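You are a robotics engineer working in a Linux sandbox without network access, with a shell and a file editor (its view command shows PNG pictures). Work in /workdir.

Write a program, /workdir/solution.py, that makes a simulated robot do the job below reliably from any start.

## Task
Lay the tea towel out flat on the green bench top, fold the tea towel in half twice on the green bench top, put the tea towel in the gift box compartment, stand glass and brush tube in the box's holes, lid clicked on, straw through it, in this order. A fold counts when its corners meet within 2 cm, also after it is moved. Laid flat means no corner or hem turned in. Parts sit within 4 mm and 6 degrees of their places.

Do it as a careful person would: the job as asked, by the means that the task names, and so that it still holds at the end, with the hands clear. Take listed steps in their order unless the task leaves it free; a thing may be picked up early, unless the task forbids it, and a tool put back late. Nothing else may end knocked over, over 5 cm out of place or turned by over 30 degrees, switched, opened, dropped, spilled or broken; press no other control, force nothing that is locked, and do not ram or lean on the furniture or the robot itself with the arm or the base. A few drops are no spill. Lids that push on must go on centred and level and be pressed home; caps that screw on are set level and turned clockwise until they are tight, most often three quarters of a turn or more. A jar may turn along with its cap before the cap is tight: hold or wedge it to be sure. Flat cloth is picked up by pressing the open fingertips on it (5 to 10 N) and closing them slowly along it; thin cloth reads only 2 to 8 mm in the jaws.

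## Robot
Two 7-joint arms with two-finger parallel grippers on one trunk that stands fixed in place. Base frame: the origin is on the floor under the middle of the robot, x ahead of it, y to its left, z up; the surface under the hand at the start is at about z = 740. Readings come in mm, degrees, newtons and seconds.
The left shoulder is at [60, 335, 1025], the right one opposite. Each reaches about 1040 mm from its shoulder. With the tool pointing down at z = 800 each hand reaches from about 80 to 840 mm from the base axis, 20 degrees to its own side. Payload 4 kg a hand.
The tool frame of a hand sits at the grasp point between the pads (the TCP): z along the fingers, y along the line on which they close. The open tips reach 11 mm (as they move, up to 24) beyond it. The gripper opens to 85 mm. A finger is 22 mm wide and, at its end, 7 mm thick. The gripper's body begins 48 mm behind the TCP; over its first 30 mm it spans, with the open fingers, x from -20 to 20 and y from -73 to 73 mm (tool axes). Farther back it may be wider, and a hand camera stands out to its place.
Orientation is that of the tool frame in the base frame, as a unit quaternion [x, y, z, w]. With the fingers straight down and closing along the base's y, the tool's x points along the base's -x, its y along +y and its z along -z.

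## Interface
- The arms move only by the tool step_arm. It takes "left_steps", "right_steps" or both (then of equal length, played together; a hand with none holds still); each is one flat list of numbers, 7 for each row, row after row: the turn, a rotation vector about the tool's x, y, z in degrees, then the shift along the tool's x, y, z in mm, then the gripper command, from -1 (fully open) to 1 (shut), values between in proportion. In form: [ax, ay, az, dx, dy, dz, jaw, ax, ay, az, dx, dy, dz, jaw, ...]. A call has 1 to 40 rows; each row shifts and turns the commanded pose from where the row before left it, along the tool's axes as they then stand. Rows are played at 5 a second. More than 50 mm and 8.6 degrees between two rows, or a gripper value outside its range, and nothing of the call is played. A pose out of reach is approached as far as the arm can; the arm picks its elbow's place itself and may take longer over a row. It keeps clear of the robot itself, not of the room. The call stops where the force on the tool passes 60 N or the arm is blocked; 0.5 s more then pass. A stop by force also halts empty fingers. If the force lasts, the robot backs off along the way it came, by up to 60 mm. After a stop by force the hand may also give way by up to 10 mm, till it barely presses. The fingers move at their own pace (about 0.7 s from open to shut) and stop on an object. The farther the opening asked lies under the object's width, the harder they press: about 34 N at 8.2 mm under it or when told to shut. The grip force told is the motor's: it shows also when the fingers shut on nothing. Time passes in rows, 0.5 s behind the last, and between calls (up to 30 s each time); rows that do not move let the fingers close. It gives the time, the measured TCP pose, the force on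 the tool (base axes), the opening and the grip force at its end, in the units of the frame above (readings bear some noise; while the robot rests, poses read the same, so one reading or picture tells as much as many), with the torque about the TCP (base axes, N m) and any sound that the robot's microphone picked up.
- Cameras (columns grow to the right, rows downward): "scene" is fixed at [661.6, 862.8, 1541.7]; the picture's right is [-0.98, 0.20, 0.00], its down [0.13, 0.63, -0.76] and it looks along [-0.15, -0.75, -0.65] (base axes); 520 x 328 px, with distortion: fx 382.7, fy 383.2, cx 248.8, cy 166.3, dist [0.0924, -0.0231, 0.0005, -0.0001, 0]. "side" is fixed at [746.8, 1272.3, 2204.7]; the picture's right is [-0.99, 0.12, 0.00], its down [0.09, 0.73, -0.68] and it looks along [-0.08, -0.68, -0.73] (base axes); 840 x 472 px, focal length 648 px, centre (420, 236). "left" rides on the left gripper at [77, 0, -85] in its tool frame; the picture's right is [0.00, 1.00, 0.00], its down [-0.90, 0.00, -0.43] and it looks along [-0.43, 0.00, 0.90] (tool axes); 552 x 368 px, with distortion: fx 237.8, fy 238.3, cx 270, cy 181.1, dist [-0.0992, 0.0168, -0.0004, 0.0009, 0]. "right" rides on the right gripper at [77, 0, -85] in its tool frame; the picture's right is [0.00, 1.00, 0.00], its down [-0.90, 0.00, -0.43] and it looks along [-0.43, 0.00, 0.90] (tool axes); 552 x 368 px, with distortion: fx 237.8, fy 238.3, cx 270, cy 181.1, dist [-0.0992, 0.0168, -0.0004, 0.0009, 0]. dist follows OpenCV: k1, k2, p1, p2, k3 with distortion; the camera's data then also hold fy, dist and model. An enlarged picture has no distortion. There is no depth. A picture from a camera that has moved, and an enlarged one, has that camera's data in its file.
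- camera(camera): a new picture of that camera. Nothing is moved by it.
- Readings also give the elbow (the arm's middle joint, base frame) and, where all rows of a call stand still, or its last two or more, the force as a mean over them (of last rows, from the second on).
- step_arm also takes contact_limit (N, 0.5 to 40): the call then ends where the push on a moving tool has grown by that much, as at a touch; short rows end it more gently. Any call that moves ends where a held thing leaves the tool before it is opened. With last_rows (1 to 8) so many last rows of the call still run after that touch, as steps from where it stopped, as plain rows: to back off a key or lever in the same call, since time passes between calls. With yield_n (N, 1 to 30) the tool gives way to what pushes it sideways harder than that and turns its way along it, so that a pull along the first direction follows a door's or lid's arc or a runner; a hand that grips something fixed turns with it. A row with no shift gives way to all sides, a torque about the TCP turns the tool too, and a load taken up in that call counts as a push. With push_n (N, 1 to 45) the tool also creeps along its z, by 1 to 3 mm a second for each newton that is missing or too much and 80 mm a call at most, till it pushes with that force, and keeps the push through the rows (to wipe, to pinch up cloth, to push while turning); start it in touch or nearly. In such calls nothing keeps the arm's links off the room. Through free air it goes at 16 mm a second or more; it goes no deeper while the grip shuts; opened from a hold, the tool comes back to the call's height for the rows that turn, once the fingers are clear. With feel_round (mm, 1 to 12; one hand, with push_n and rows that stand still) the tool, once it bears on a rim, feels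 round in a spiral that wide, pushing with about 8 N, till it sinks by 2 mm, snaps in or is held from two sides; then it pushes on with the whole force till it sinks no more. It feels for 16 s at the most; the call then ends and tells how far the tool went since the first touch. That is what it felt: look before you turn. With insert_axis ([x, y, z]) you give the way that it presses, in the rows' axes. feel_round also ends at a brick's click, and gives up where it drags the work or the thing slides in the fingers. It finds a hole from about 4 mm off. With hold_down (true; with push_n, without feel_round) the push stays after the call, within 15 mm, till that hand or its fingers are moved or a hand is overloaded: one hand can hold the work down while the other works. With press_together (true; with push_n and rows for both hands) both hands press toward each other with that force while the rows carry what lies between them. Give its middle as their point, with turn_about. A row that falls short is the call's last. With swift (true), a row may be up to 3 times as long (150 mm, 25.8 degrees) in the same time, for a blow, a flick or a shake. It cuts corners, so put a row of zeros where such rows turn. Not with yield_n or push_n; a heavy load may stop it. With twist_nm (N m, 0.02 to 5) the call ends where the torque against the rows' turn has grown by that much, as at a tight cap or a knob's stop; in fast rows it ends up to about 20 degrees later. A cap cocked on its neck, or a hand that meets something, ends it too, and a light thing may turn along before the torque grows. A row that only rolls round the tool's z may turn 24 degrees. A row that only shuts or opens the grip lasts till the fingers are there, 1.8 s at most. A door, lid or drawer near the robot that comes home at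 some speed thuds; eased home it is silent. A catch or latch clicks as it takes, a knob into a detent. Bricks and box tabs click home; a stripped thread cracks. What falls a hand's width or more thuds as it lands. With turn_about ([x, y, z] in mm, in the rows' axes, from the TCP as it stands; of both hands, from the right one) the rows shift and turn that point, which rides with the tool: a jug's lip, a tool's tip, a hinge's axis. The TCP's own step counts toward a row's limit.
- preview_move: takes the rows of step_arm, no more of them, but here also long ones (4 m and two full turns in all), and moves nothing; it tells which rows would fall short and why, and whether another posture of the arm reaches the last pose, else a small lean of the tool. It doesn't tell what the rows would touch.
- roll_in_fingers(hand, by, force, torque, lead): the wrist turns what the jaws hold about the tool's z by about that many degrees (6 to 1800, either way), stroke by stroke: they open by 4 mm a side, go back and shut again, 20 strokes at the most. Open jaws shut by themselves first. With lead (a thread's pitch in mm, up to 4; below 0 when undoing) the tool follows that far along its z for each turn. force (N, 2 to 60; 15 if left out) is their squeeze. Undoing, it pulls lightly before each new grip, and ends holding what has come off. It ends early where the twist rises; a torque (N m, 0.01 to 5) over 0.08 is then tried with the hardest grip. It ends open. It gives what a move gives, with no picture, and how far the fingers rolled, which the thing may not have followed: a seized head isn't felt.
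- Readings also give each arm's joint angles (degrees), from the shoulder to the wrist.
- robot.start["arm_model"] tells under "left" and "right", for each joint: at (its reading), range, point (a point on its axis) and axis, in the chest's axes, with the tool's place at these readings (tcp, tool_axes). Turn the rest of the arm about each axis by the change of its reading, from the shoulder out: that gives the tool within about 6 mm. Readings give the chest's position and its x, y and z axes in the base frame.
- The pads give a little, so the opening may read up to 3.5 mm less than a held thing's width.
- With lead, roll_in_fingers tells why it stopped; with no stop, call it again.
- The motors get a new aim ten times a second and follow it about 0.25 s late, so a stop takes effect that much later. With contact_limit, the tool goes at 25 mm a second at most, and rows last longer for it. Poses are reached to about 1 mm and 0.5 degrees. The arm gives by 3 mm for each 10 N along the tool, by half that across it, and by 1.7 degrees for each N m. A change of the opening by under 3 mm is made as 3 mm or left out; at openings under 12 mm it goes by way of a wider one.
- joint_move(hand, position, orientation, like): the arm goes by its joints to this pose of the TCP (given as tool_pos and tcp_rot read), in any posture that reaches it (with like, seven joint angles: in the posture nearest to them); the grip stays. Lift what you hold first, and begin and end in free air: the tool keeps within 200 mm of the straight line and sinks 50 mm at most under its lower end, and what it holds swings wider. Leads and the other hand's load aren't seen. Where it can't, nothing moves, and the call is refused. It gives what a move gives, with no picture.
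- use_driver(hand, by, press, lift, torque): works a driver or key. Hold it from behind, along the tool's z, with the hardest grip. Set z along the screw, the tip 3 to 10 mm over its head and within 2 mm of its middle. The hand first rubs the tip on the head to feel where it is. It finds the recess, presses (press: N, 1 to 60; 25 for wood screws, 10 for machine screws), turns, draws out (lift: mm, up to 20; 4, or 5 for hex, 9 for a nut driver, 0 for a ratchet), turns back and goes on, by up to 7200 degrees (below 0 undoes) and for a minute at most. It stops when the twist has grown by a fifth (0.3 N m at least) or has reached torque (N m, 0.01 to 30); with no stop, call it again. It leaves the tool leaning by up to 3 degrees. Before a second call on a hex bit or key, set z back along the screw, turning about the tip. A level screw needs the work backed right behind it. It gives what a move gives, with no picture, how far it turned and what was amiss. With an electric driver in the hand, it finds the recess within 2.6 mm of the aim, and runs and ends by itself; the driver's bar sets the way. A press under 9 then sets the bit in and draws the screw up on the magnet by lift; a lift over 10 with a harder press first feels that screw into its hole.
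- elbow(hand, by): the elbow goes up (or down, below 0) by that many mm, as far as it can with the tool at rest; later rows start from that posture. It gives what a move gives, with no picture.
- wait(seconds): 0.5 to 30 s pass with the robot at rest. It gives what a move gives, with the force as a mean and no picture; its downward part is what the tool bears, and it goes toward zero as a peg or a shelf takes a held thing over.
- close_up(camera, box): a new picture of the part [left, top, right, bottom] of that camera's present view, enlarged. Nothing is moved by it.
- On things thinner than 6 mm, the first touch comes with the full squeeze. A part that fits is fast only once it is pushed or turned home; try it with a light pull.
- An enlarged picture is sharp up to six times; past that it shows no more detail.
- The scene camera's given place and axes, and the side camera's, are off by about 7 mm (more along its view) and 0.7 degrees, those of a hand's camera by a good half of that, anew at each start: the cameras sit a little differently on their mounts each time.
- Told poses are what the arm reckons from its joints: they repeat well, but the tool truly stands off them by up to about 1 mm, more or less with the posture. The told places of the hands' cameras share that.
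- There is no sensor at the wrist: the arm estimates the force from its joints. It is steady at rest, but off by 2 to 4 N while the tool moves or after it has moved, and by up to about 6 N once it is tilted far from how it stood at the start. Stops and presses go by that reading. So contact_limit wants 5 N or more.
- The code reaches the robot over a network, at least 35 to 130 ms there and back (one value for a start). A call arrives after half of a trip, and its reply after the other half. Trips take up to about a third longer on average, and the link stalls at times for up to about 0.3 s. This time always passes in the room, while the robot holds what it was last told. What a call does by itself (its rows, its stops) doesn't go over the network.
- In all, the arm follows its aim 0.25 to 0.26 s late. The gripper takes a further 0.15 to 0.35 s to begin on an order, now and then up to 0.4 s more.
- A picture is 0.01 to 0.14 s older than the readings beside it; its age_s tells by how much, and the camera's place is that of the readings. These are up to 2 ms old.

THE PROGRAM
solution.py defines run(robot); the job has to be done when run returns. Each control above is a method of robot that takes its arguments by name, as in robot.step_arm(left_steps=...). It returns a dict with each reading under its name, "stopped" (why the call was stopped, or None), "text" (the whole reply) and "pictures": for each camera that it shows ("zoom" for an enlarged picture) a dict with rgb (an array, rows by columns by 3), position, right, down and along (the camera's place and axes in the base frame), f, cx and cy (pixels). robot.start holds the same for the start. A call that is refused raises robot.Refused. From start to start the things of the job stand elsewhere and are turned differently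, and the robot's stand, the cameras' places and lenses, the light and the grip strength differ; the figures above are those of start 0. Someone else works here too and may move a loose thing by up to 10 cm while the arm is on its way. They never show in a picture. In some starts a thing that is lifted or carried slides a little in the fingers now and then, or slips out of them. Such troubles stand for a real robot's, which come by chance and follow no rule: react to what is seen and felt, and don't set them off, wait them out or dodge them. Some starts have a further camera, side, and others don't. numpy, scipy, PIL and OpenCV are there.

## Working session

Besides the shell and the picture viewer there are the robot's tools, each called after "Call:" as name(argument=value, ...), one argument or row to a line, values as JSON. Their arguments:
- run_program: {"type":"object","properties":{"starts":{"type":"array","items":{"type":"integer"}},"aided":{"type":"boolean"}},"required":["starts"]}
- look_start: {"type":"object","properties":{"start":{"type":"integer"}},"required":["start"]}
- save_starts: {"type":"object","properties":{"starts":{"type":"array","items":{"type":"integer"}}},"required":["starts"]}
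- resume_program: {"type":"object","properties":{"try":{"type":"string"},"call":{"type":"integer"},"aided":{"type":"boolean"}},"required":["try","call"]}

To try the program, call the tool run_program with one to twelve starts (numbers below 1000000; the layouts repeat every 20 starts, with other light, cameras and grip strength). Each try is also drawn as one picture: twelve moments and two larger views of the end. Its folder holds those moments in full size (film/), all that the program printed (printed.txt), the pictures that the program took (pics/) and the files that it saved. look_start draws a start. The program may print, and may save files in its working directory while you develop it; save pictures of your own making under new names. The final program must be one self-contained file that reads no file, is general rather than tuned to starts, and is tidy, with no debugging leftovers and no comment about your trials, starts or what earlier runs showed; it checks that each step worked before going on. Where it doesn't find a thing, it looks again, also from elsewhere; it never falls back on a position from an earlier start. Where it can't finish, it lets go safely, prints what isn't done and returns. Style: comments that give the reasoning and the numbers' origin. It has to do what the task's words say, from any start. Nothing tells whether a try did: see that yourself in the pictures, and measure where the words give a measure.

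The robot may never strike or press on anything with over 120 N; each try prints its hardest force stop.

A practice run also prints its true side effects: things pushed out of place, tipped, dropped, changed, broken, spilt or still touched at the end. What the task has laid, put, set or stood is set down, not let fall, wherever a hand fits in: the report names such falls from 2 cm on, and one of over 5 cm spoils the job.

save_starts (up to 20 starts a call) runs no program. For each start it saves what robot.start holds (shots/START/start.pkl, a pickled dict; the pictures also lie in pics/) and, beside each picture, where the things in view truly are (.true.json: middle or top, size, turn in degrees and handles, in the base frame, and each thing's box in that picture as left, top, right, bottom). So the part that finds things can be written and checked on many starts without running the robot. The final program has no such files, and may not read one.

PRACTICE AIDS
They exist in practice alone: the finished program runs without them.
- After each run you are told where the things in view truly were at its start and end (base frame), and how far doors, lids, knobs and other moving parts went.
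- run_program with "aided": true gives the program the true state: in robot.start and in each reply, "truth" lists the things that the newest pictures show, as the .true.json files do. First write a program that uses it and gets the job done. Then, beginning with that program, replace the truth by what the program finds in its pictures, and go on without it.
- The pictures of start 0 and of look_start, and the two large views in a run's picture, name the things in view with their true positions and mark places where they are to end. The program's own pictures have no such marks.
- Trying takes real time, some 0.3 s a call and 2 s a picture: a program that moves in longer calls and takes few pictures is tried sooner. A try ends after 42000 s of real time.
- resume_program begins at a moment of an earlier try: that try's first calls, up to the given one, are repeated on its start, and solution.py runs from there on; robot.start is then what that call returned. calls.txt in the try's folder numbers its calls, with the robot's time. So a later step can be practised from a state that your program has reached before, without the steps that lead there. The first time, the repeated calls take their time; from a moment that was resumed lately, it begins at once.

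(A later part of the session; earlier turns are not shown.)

View /workdir/v/a.png

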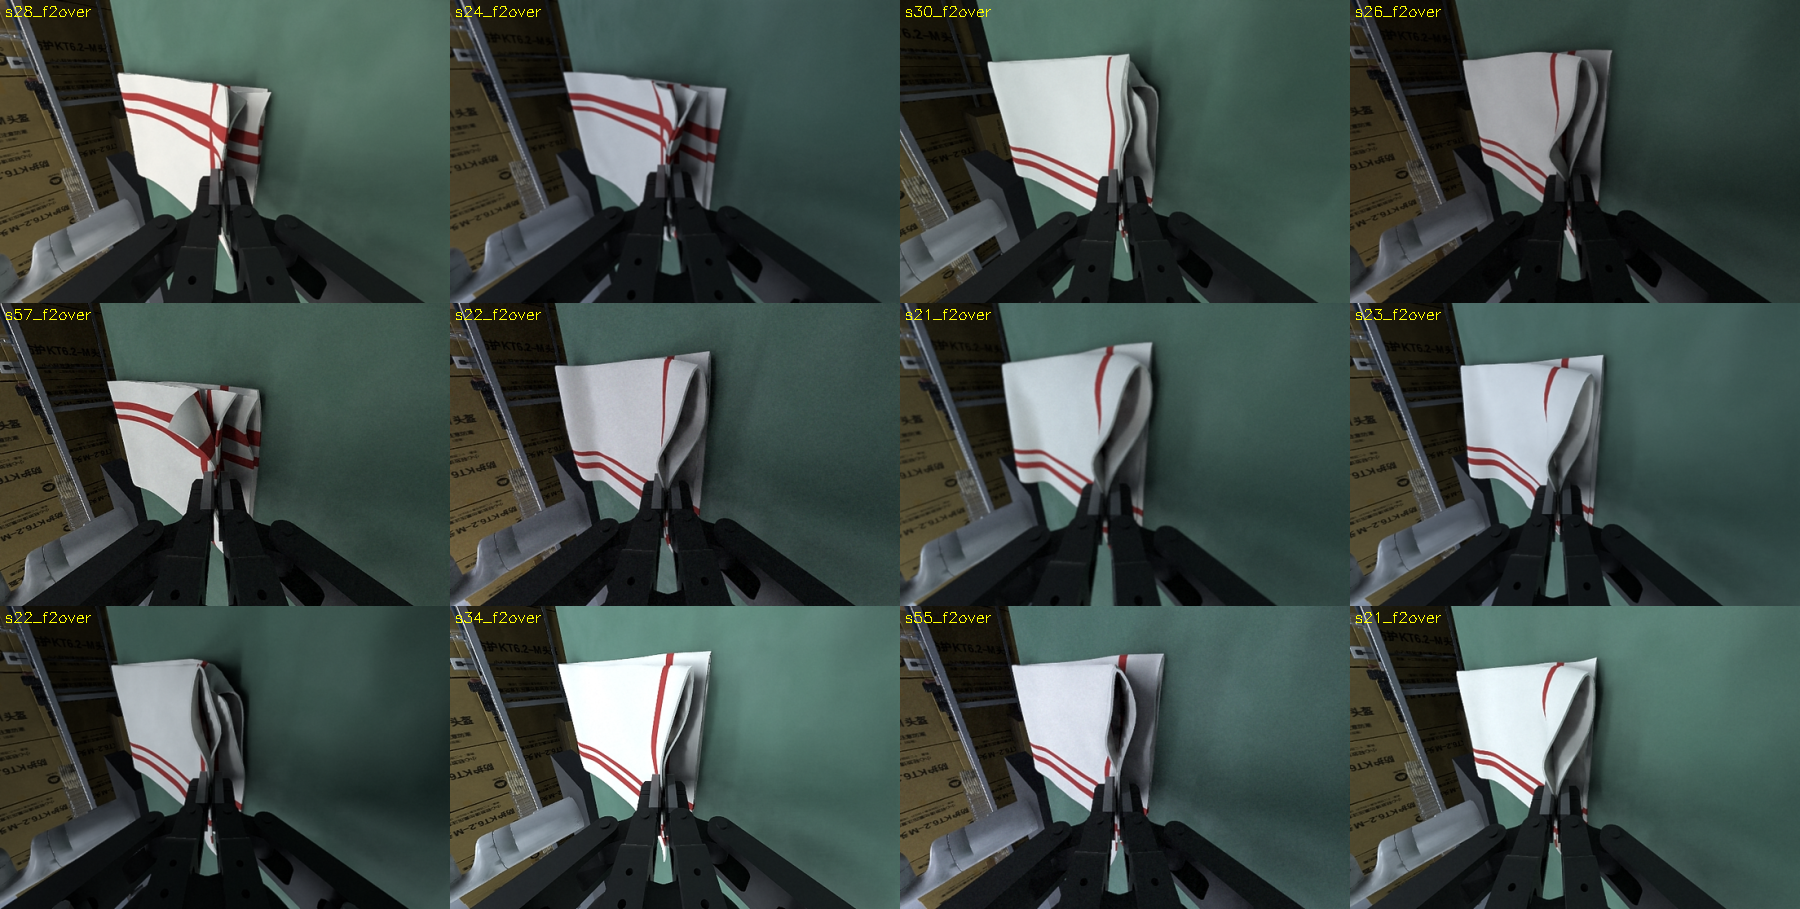

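```bash
cd /workdir; wc -l f/*.py; cat f/g_steps.py
```

```text
   57 f/a_head.py
   85 f/b_picture.py
  178 f/c_arms.py
  177 f/d_eyes.py
   63 f/e_scene.py
  113 f/f_towel.py
  224 f/g_cloth.py
  425 f/g_steps.py
  231 f/h_rigid.py
   48 f/i_job.py
   27 f/t_exp2.py
    6 f/t_lay.py
   78 f/t_res.py
    5 f/t_rigid.py
    5 f/t_run.py
 1722 total
# ---------------------------------------------------------------- the towel's steps
# The towel is worked on the free part of the bench, to the left of box and tray. The distances in
# the paths follow from its size: it hangs about 500 long from a corner, 270 from a long hem, 122
# from its middle line and 190 from its second crease.

CLAMP_Y = 640  # here the robot's stand leaves room under the bench's edge
FLOOR = BENCH + 4  # of the box
SLANT = heading([LONG, SHORT])  # of the towel's diagonal against its long side


class TowelWork:

    def __init__(self, arms, eyes, box, tray):
        self.arms, self.eyes = arms, eyes
        for place in ((300, 660), (260, 620), (350, 700)):
            arms.move(left=view_aim(place, 1080, 180, 12))
            CFG['tag'] = 'edge'  #DBG
            self.edge = bench_edge(eyes.ahead())
            if self.edge:
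                break
        else:
            raise Failed("the bench's edge was not found")
        self.keep_clear_of(box, tray)
        log('edge', self.edge, 'y0', self.y0)  #DBG

    def time_left(self):
        return self.arms.state['time_s'] < CFG['budget']

    def keep_clear_of(self, box, tray):
        self.box, self.tray = box, tray
        self.y0 = max(190, np.vstack([box.corners, tray.corners])[:, 1].max() + 55)  # room for a hand beside them
        self.middle = np.array([self.edge + 225, self.y0 + LONG / 2])  # of the towel when it is laid flat
        self.aside = np.array([self.edge + 150, self.y0 - 280, 1030, -135, 0, 0, 85])  # for the right hand

    def picture(self, centre, height, yaw=180, hand='left', **other):
        """A picture from height over centre. Leaned by 12 degrees, the clear part of the view spans 0.46 times
        the height ahead and back and 0.8 times it to each side. For reach, the hand looks on from further back."""
        for tilt in range(12, 40, 3):
            aim = view_aim(centre + height * np.tan(np.radians(tilt - 12)) * toward(yaw), BENCH + height, yaw, tilt)
            if length(aim[:3] - WRIST_BACK * finger_axis(aim[4:6]) - SHOULDER[hand]) < WRIST_REACH - 15:
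                break
        hover(self.arms, {hand: aim, **other})
        return self.eyes.ahead(hand)

    def look(self, centre, height, z=CLOTH_TOP, overhang=0, **view):
        CFG['tag'] = tag = view.pop('tag')  #DBG
        towel = Towel(self.picture(centre, height, **view), centre, self.edge - overhang, self.box, z)
        t = self.eyes.fresh.get('tea towel'); c = towel.true = t and np.array(t['own_corners'])  #DBG
        log(f'LOOK {NSHOT[0]}', tag, 't', self.arms.state['time_s'], 'real', round(time.time() - T0), towel.seen and ['whole' * towel.whole, round(float(towel.area) / LONG / SHORT, 2), towel.centre.round().tolist(), round(heading(towel.axis)), round(towel.long), round(towel.wide)])  #DBG
        if t: log('     true', c.astype(int).tolist(), 'open', str(t['lies_open']), 'top', t['top_z'], 'sides', [int(length(c[i] - c[(i + 1) % 4])) for i in range(4)], 'diag', int(length(c[0] - c[2])), int(length(c[1] - c[3])))  #DBG
        return towel

    def find(self, near, height=430, **options):
        """The whole towel, seen from about above its middle; looks from higher up and elsewhere if need be."""
        elsewhere = [(near, 540), ((self.edge + 200, 550), 540), ((self.edge + 450, 550), 500), ((self.edge + 300, 100), 540)]
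        for place, high in [(near, height)] + elsewhere:
            towel = self.look(place, high, right=self.aside, **options)
            if towel.seen and not towel.whole:
                towel = self.look(towel.centre, high, **options)
            if towel.seen and towel.whole:
                return towel
        raise Failed('the towel was not found')

    # ------------------------------------------------------------ laying it flat

    def in_reach(self, points):
        """Where the left hand can pinch with its fingers about upright, clear of the box and of the tray's tall parts."""
        distance = np.linalg.norm(points - SHOULDER['left'][:2], axis=1)
        return ((distance > 250) & (distance < 715) & (points[:, 0] > self.edge + 15)
                & (gap(points, self.box.corners) > 40) & (gap(points, self.tray.corners) > 85))

    def draw_out(self):
        """Lifts the towel that the left hand holds till it hangs free, and drags it down on the bench, away from
        the right hand. Gives the way of the drag."""
        arms = self.arms
        start, end = np.array([self.edge + 130, self.y0 + 10]), np.array([min(self.edge + 490, 725), min(self.y0 + 560, 800)])
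        along, here = unit(end - start), arms.tip('left')[:2]
        high = lambda xy: tip_aim('left', xy, 548, 180 + heading(along), lean=30 * unit(xy - SHOULDER['left'][:2]))
        # It is hoisted over the free bench, where it does no harm should it slip; from the box, it goes past the tray.
        hoist = [high(here), high(np.array([here[0], self.y0 + 60]))] if here[1] < self.y0 - 70 else [high(start + 140 * along)]
        lead(arms, [arms.lifted('left', BENCH + 150), *hoist], 45)
        lead(arms, high(start + 12 * along), 40, rest=3)
        lead(arms, tip_aim('left', end, 28, 180 + heading(along)), 38)
        return along

    def loosen(self, xy, level):
        """Undoes folds: a pinch on top takes only the uppermost layer, and the others fall open under it."""
        take(self.arms, lambda more: {'left': Pinch(xy, xy, 180 + heading(xy - SHOULDER['left'][:2]), 52 + 8 * more, level)})
        self.draw_out()
        set_down(self.arms, 'left')

    def stretch(self, tip, way, enough):
        """Draws the towel out by a corner that points along way. If it comes to lie longer than enough, its tail is
        the opposite corner, and the right hand takes that. Else the towel is set down. Gives its length."""
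        arms = self.arms
        # The corner has to point to the camera's side, which leads in the drag; else the cloth wraps round the fingers.
        middle = 180 + heading(tip - SHOULDER['left'][:2])  # of the wrist's range
        yaw = np.clip(nearest(180 + heading(way), middle), middle - 155, middle + 155)
        take(arms, lambda more: {'left': tip_pinch(tip, way, yaw, more)})
        along = self.draw_out()
        held = arms.tip('left')[:2]
        near = held - 450 * along
        towel = self.look(near, 330, yaw=heading(near - SHOULDER['right'][:2]) - 180, hand='right', tag='tail')
        tail = towel.farthest(-along) if towel.seen else held
        log('LONG', round(length(tail - held)), tail)  #DBG
        if length(tail - held) < enough:
            set_down(arms, 'left')
        else:
            # The right hand leans here and bears only on its fingertips' rear edges, so it takes hold further in.
            # Turned far from its arm's heading, it would have to lean its wrist against the left shoulder.
            way, middle = unit(towel.pointing(tail) + unit(tail - held)), heading(tail - SHOULDER['right'][:2]) - 180
            yaw = np.clip(nearest(heading(way), middle, 180), middle - 25, middle + 25)
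            take(arms, lambda more: {'right': tip_pinch(tail - 7 * way, way, yaw, more)})
        return length(tail - held)

    def open_up(self):
        """The hands hold a diagonal. Hung from it and dragged down, the towel shows its other corners as two peaks.
        The upper one shares a long hem with one end of the diagonal, and by that hem the towel is laid open.
        Tells whether the left end of the diagonal became the left end of that hem."""
        arms, line = self.arms, Line(self.arms)
        angle, span = 58, min(464, line.span + 12)  # at this heading either hem is in reach
        end = np.array([self.edge + 35, self.y0 + 25]) + span / 2 * toward(angle)
        # Under a taut diagonal the peaks curl and land turned in, so it is slack till they trail on the bench.
        at = lambda back, height, slack: [*(end + back * toward(angle - 90)), height, angle, span - slack, 0]
        line.go([[KEEP, KEEP, 110, KEEP, KEEP, 0], at(335, 280, 45)], 40, rest=2)
        line.go([at(160, 142, 45), at(0, 16, 0)], 32)
        set_down(arms, 'left')
        towel = self.look((self.edge + 290, self.y0 + 220), 430, tag='diag')
        if not towel.seen:
            raise Failed('the towel was not found')

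        def peak(tip, way):
            ring = [point for point in towel.outline if 345 < length(point - tip) < 445]
            if not ring:
                raise Failed('no third corner was found')
            corner = max(ring, key=lambda point: point @ way)
            log('THIRD', corner, round(length(tip - corner)), towel.true is not None and (towel.true[:, :2] - corner)[np.argmin(np.linalg.norm(towel.true[:, :2] - corner, axis=1))])  #DBG
            return corner, unit(tip - corner)

        # The upper layer shows all its stripes and the lower one few, and the two slant opposite ways.
        left_on_top = towel.stripes_slant(angle) < 0.07
        log('SLANT', round(float(towel.stripes_slant(angle)), 2))  #DBG
        if left_on_top:
            corner, along = peak(arms.tip('right')[:2], toward(angle - 65))
            take(arms, lambda more: {'left': hem_pinch(corner, along, -left_of(along), 240, more)})
        else:
            tip = towel.farthest(toward(angle + 10))
            way = unit(towel.pointing(tip) + toward(angle))
            corner, along = peak(tip - 24 * way, toward(angle - 115))
            set_down(arms, 'right')
            take(arms, lambda more: {'left': tip_pinch(tip, way, nearest(180 + heading(way), 240), more),
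                                     'right': hem_pinch(corner, along, left_of(along), -90, more)})
        # Smoothing will then draw it toward the corner that is held by the hem, so it is given room on that side.
        self.lay(Line(arms), self.middle[1] + (0 if left_on_top else 45))
        return not left_on_top

    def lay(self, line, y):
        """Lets the towel hang from a long hem and drags it away from the robot over the bench's edge, which
        turns the lower hem back."""
        at = lambda x, height, tilt=0: [self.edge + x, y, height, 90, LONG - 59, tilt]  # held inside its corners
        line.go([[KEEP, KEEP, 130, KEEP, KEEP, 0], at(75, 317), at(-30, 307), at(-30, 217)], 38, rest=3)
        # The last of the hem is let go a little over the bench, so that its pinched edge unrolls before it touches.
        line.go([at(65, 202), at(332, 38, 20)], 26)
        line.let_go([(0, 0, 0, 36), (2, 0, 24, 72), (4, 0, 48, 72), (6, 0, 72, 72), (10, 40, 72, 72)])

    def smooth(self, towel, tip_was_left):
        """Strokes out the far corners, which were held. The one held by its tip may have left a ridge along
        the diagonal, which a pull at the other one draws out. Tells whether the box left room for that."""
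        frame = towel.frame(Y)
        corners = [(frame[i], unit(unit(frame[i] - frame[j]) + unit(frame[i] - frame[3 - i]))) for i, j in ((0, 1), (3, 2))]
        sides, skew = towel.measures()
        pull = 22 if abs(skew) > 10 or min(sides[[1, 3]]) < LONG - 15 else 0
        log('STROKE', pull)  #DBG
        if min(gap((corner + 42 * out)[None], self.box.corners)[0] for corner, out in corners) < 25:
            log('  NO ROOM')  #DBG
            return False
        stroke(self.arms, corners if tip_was_left else corners[::-1], [pull, 0])
        return True

    def is_flat(self, towel, skew_limit=20):
        """A flat corner shows a patch of 400 to 600 square mm; a hem that is turned in takes 20 mm off a side."""
        sides, skew = towel.measures()
        return (towel.area > 0.97 * LONG * SHORT and min(map(towel.corner_patch, towel.corners(Y))) > 340
                and min(sides[[0, 2]]) > SHORT - 12 and min(sides[[1, 3]]) > LONG - 18 and abs(skew) < skew_limit)

    def lay_flat(self):
        """Looks and takes the step that the towel's state asks for, until it lies flat. Gives its corners:
        right far, right near, left near, left far."""
        near, enough = (self.edge + 210, 450), 468  # its diagonal lies about 490 long from the fingers, a long hem 410
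        strokes, short_draws, tip_was_left, same_diagonal = 0, 0, False, False
        while self.time_left():
            towel = self.find(near, tag='state')
            share, corners = towel.area / (LONG * SHORT), towel.corners(Y)
            true = [int(towel.true[np.argmin(np.linalg.norm(towel.true[:, :2] - q, axis=1)), 2] - 740) for q in corners] if towel.true is not None else []  #DBG
            log('STATE', round(float(share), 2), 'patches', [int(towel.corner_patch(q)) for q in corners], 'sides', towel.measures()[0].astype(int).tolist(), 'skew', round(towel.measures()[1]), 'z', true, 'at', (towel.centre - self.middle).round().tolist())  #DBG
            lies_open = share > 0.85 and abs(towel.axis[1]) > 0.85 and length(towel.centre - self.middle) < 170
            if lies_open and strokes and self.is_flat(towel):
                return corners
            if lies_open and share > 0.9 and strokes < 2 + self.is_flat(towel, 28) and self.smooth(towel, tip_was_left):
                near, strokes = towel.centre, strokes + 1
                continue
            strokes = 0
            if short_draws > 1 or 0.88 * towel.long * towel.wide < towel.area < 0.6 * LONG * SHORT:
                self.loosen(towel.centre, 2)
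                near, short_draws = (self.edge + 350, 620), 0
                continue
            # Begun at one of its right corners, an open towel comes to lie the other way round, so that the corners
            # which were held hang free. A diagonal gets a second turn only if it has not left the towel skewed.
            same_diagonal = not same_diagonal and abs(towel.measures()[1]) < 13
            tip = corners[int(tip_was_left == same_diagonal)]
            known = lies_open and self.in_reach(tip[None] - 24 * towel.pointing(tip))[0]
            log('START', 'RF RN'.split()[int(tip_was_left == same_diagonal)] if known else 'tongue', lies_open)  #DBG
            if not known:
                tip = towel.tongue(self.in_reach)
            needed = 425 if known else enough
            drawn = self.stretch(tip, towel.pointing(tip), needed)
            short_draws = (short_draws + 1) * (drawn < min(435, needed))
            if drawn < needed:
                near, enough = (self.edge + 350, 600), max(enough - 10, 440)
            else:
                near, tip_was_left = self.middle, self.open_up()
        raise Failed('the towel does not lie flat')

    # ------------------------------------------------------------ folding

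    def fold_once(self, corners):
        """Lifts the towel by its middle line, so that its halves hang together, and drags them over the bench's
        edge, which keeps their corners from turning in."""
        right, left = corners[:2].mean(0), corners[2:].mean(0)
        along = unit(left - right)
        across = heading(corners[0] - corners[1] + corners[3] - corners[2])
        spots = {'right': (right + 22 * along, across - 90), 'left': (left - 22 * along, across + 270)}
        take(self.arms, lambda more: {hand: Pinch(at, at, yaw, 46) for hand, (at, yaw) in spots.items()})
        line = Line(self.arms)
        y = self.middle[1]
        at = lambda x, height, tilt: [self.edge + x, y, height, 90, line.span - 2, -tilt]
        line.go([[KEEP, KEEP, 160, KEEP, line.span - 2, 0], at(20, 160, 0), at(-34, 155, 0)], 36, rest=3)
        line.go([at(-34, 75, 12), at(40, 55, 25), at(120, 35, 35), at(190, 20, 35), at(215, 12, 35)], 20)
        line.let_go([(0, 0, 0, 26)] + [(0.57 * up, 0.82 * up, 26, 26) for up in (2, 6, 20, 45, 85)])  # along the fingers
        strip = self.find((self.edge + 160, y), 380, tag='fold1')
        k = strip.corners(Y); log('FOLD1', round(strip.long), round(strip.wide), [round(length(k[i] - k[i - 1])) for i in range(4)], 'patches', [int(strip.corner_patch(q)) for q in k[1:3]], strip.true is not None and sorted(np.round(a - b).tolist() for i, a in enumerate(strip.true) for b in strip.true[:i] if length(a - b) < 150))  #DBG
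        # The round of the crease adds about 9 mm; a lower corner that stuck out by 12 mm more would show here.
        upper_corners = min(strip.corner_patch(corner) for corner in strip.corners(Y)[1:3])
        if strip.long > LONG + 22 or strip.wide > SHORT / 2 + 20 or upper_corners < 340:
            raise Failed('the first fold is askew')
        return strip

    def at_edge(self, x, z):
        """The folded towel where it lies before the place for taking it, about x ahead."""
        towel = self.look((x, CLAMP_Y), 400, z, overhang=50, yaw=250, right=self.aside, tag='end')
        return towel if towel.seen and towel.whole else self.find((x, CLAMP_Y), z=z, overhang=50, tag='end')

    def strip_to_edge(self, strip, side):
        """Slides the strip round, its hems to that side, and on till 24 mm of it stand out over the bench's edge.
        Gives the hems' corner at that end."""
        yaw = nearest(heading(strip.axis), 90, 180) + 90
        slide(self.arms, {'left': [[*strip.centre, yaw], [self.edge + 290, CLAMP_Y - 20, 180 - 90 * side]]}, 0.5)
        x, ends = self.edge + 290, [self.edge + 20, self.edge - 24]  # the first pull also straightens it
        for attempt in range(5):
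            strip = self.at_edge(x, CLOTH_TOP)
            corners = strip.corners(X)[:2]
            axis = rectangle(strip.outline[strip.outline[:, 0] < corners[:, 0].min() + 230])[1]
            middle, along, end = corners.mean(0), toward(nearest(heading(axis), 0, 90)), ends[min(attempt, 1)]
            log('  end', corners.round().tolist(), 'along', heading(along))  #DBG
            # An end that droops seems to reach only just beyond the edge.
            if attempt > 1 and end - 8 < middle[0] < self.edge and abs(middle[1] - CLAMP_Y) < 30:
                return corners[int(side > 0)]
            slide(self.arms, {'left': [[*(middle + 55 * along), 180 + heading(along)], [end + 55, CLAMP_Y, 180]]}, 0.5)
            x = end + LONG / 2
        raise Failed("the towel could not be slid to the bench's edge")

    def fold_again(self, strip, side):
        """A pinch would shift the layers. So one end of the strip is taken where it stands out over the
        bench's edge, and laid over on the other end. The hems come to lie on the left (side 1) or right (-1)."""
        arms, edge = self.arms, self.edge
        beside = 62 * side  # from the hems to the fingers; nearer to them, the corners flop over
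        at = np.array([edge - 6, self.strip_to_edge(strip, side)[1] - beside])
        clamp(arms, at)
        held = lambda xy, height, tilt: tip_aim('left', xy, height, 270, lean=tilt * X)
        arc = lambda keys: [held(at + ahead * X, height, tilt) for ahead, height, tilt in between(keys, 3)]
        # First back, which draws the other end within reach of a hand that points toward the robot.
        lead(arms, arc([(0, 8, 57), (-64, 60, 55), (-142, 100, 50), (-85, 170, 20), (-10, 165, 0), (95, 110, -12)]), 30, rest=2)
        CFG['tag'] = 'far'  #DBG
        rest = Towel(self.eyes.close(at + 215 * X, BENCH + 7, 125), at + 215 * X, at[0] + 175, z=BENCH + 7)
        if not rest.seen:
            raise Failed("the strip's other end was not found")
        corner = rest.farthest(X + side * Y)
        end = rest.outline[abs(rest.outline[:, 1] - corner[1] + 35 * side) < 25, 0].max()
        # The flap in the jaws lands about 22 mm beyond them.
        goal = np.array([end - 22, corner[1] - beside])
        log('  far', corner, end, 'goal', goal, np.array(self.eyes.fresh.get('tea towel', {}).get('own_corners', 0)).astype(int).tolist())  #DBG
        # The flap has to fall forward, so the hand leans as far as its wrist can follow while it draws out.
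        wrist = lambda tilt: length([*(goal + 26 * X), BENCH + 20] - (WRIST_BACK + 24) * finger_axis(-tilt * X) - SHOULDER['left'])
        tilt = next((tilt for tilt in range(46, 25, -1) if wrist(tilt) < 712), 25)
        lead(arms, arc([(95, 110, -12), (150, 50, -tilt)]), 30)
        lead(arms, held(goal, 10, -tilt), 14)
        CFG['tag'] = 'f2over'; self.eyes.close(arms.tip('left')[:2], 750, 130); log('     over', tilt, arms.tip('left'), np.array(self.eyes.fresh.get('tea towel', {}).get('own_corners', 0)).astype(int).tolist(), [int(q) for q in arms.state['left_joint angles']])  #DBG
        unclamp(arms)
        stack = self.find(corner - [105, 70 * side], 330, z=BENCH + 10, tag='fold2')
        patch = stack.corner_patch(stack.farthest(X + side * Y))
        self.report('FOLD2 %d %d patch %d side %d' % (stack.long, stack.wide, patch, side), stack.true)  #DBG
        CFG['tag'] = 'f2corner'; self.eyes.close(stack.farthest(X + side * Y), 748, 70)  #DBG
        if stack.long > LONG / 2 + 14 or stack.wide > SHORT / 2 + 14 or patch < 400:
            raise Failed('the second fold is askew')
        return stack

    def peek(self, tag):  #DBG
        CFG['tag'] = tag; self.eyes.close(self.arms.tip('left')[:2], self.arms.tip('left')[2], 110); t = self.eyes.fresh.get('tea towel')  #DBG
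        self.report(tag.upper() + ' w %.1f' % self.arms.opening('left'), t and np.array(t['own_corners']))  #DBG

    def report(self, tag, c):  #DBG
        log(tag, c is not None and ['max', round(max(length(a - b) for a in c for b in c)), 'xy', round(max(length((a - b)[:2]) for a in c for b in c)), (c - [*c[:, :2].mean(0), 740]).round().astype(int).tolist()])  #DBG

    # ------------------------------------------------------------ into the box

    def corners_to_edge(self, stack, side):
        """Slides the stack round till its four corners stand out over the bench's edge by 34 mm, its diagonal
        square to that. Gives their place."""
        slant = -side * SLANT
        turn = 180 * side + slant - nearest(heading(stack.axis), 0, 180)
        slide(self.arms, {'left': [[*stack.centre, 190 - turn / 2], [self.edge + 155, CLAMP_Y, 190 + turn / 2]]}, 1.5)
        for attempt in range(4):
            stack = self.at_edge(self.edge + (100 if attempt else 155), BENCH + 8)
            along = toward(nearest(heading(stack.axis), slant, 180))
            corner = stack.corners(along)[int(side < 0)]
            self.report('STACK %s %d %d %d' % (corner.round(), heading(along), stack.long, stack.wide), stack.true)  #DBG
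            if attempt and -42 < corner[0] - self.edge < -12 and abs(corner[1] - CLAMP_Y) < 30:
                return corner
            offset = 85 * along + 70 * side * left_of(along)
            goal = [self.edge - 34, CLAMP_Y] + turned(offset, slant - heading(along))
            slide(self.arms, {'left': [[*(corner + offset), 180 + heading(along)], [*goal, 180 + slant]]}, 1.5)
        raise Failed("the towel could not be slid to the bench's edge")

    def way_in(self, side):
        """How a stack with its hems to that side is to lie in the box, same side up: how far its diagonal turns off
        the way from the left shoulder, which it should follow for reach, and the heading of its length."""
        outward = heading(self.box.compartment - SHOULDER['left'][:2])
        along = nearest(heading(self.box.axis) + 90, outward - side * SLANT, 180)
        return abs(along + side * SLANT - outward), along

    def put_in_box(self, stack, side):
        """Takes the stack by its four corners, which keeps them together, and drags it down into the compartment."""
        arms = self.arms
        at = np.array([self.edge - 6, self.corners_to_edge(stack, side)[1]])
        hangs = np.hypot(LONG, SHORT) / 2 - 28
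        clamp(arms, at)
        self.peek('clamped')  #DBG
        rise = [(0, 8, 57), (-4, 120, 35), (66, hangs + 90, 10)]
        lead(arms, [tip_aim('left', at + ahead * X, height, 270, lean=tilt * X) for ahead, height, tilt in between(rise, 3)], 40)
        self.keep_clear_of(*survey(arms, self.eyes, 'right'))
        arms.move(right=PARKED)
        middle, along = self.box.compartment, self.way_in(side)[1]
        way, yaw = toward(along + side * SLANT), along + side * SLANT + 270
        end = middle + 22 * toward(along) - (hangs - 28) / 2 * way  # off the middle, to leave the hand some room
        log('  carry', 'way', heading(way), 'side', side, 'yaw', yaw, 'end', end)  #DBG
        over = lambda ahead, height, tilt: tip_aim('left', end + ahead * way, height, yaw, lean=tilt * way)
        beside_box = tip_aim('left', np.array([end[0], self.y0 + 100]), hangs + 110, (270 + yaw) / 2)
        lead(arms, [beside_box, over(100, hangs + 110, 10), over(hangs + 45, hangs + 85, 10), over(hangs + 45, hangs + 10, 10)], 40, rest=3)
        self.peek('hang')  #DBG
        keys = [(hangs + 45, hangs + 10, 10), (hangs - 20, hangs + 5, 10), (hangs * 0.55, hangs * 0.55, 22), (25, 38, 33), (0, 18, 33)]
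        lead(arms, [over(*key) for key in between(keys, 3)], 22)
        self.peek('laid'); log('  laid', [int(q) for q in arms.state['left_joint angles']], arms.force('left'))  #DBG
        unclamp(arms)
        stripes = self.stripes_in_box()
        c = np.array(self.eyes.fresh['tea towel']['own_corners']) if 'tea towel' in self.eyes.fresh else None; self.report('BOX', c)  #DBG
        if c is not None: log('     in frame', [np.round(turned(k[:2] - c[:, :2].mean(0), -heading(way))).astype(int).tolist() for k in c], 'corner', np.round(turned(c[:, :2].mean(0) - middle, -along)), 'centre', np.round(turned(self.eyes.fresh['tea towel']['centre'][:2] - middle, -along)), 'top', self.eyes.fresh['tea towel']['top_z'], len(stripes) and np.round(rectangle(stripes)[2:]))  #DBG
        CFG['tag'] = 'boxcorner'; self.eyes.close(end - 20 * way, 752, 70)  #DBG
        # The stack's stripes span about 220 by 135 mm.
        if not len(stripes) or max(abs(np.subtract(rectangle(stripes)[2:], [220, 135]))) > 22:
            raise Failed('the towel does not lie folded in the box')

    def stripes_in_box(self):
        """The points in and close round the compartment that show the towel's red stripes, if there are any to speak of."""
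        grid = square(self.box.compartment, 200, 1.)
        CFG['tag'] = 'box'  #DBG
        yaw = 180 + heading(self.box.compartment - SHOULDER['left'][:2])
        red = is_red(self.picture(self.box.compartment, 400, yaw).colour(grid, FLOOR + 8))
        offsets = grid - self.box.compartment
        red &= (abs(offsets @ self.box.axis) < 125) & (abs(offsets @ left_of(self.box.axis)) < 165)
        return grid[red & (red.sum() > 300)]

    # ------------------------------------------------------------ starting afresh

    def lay_down(self):
        """Lays the towel on the free bench if a hand still holds it, and brings both hands up."""
        arms = self.arms
        holder = next((hand for hand in HANDS if holds(arms, hand)), None)
        rests = {'left': [self.edge + 200, 780, 1050, 180, 0, 0, 85], 'right': PARKED}
        for hand in HANDS:
            if hand != holder:
                arms.move(may_stop=True, **{hand: arms.shifted(hand, opening=max(34, arms.aim[hand][6]))})
                arms.home(hand)
                arms.move(**{hand: rests[hand]})
        if holder:
            at = lambda x, y, height: tip_aim(holder, np.array([self.edge + x, self.y0 + y]), height, 225 if holder == 'left' else -135)
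            arms.move(may_stop=True, speed=38, **{holder: [arms.lifted(holder, arms.aim[holder][2] + 80), at(170, 110, 480), at(300, 210, 30)]})
            set_down(arms, holder)
            arms.home(holder)

    def take_out_of_box(self):
        self.keep_clear_of(*survey(self.arms, self.eyes))
        stripes = self.stripes_in_box()
        if len(stripes):
            offset = turned(rectangle(stripes)[0] - self.box.compartment, -heading(self.box.axis))
            self.loosen(self.box.compartment + turned(offset.clip([-40, -65], [40, 65]), heading(self.box.axis)), 7)


def pack_towel(arms, eyes, box, tray):
    """Whatever step fails, the towel is put down and begun anew."""
    work, trouble = TowelWork(arms, eyes, box, tray), None
    while work.time_left():
        try:
            if trouble:
                work.take_out_of_box()
            strip = work.fold_once(work.lay_flat())
            # Turned over on its way into the box, the stack would have its layers shift by 10 mm; so it is folded to suit.
            side = min((1, -1), key=work.way_in)
            return work.put_in_box(work.fold_again(strip, side), side)
        except Failed as error:
            log('FAILED', error, [l.strip().split(', in ')[1] for l in traceback.format_exc().split('\n') if ', in ' in l][1:])  #DBG
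            trouble = error
            work.lay_down()
    raise trouble
```

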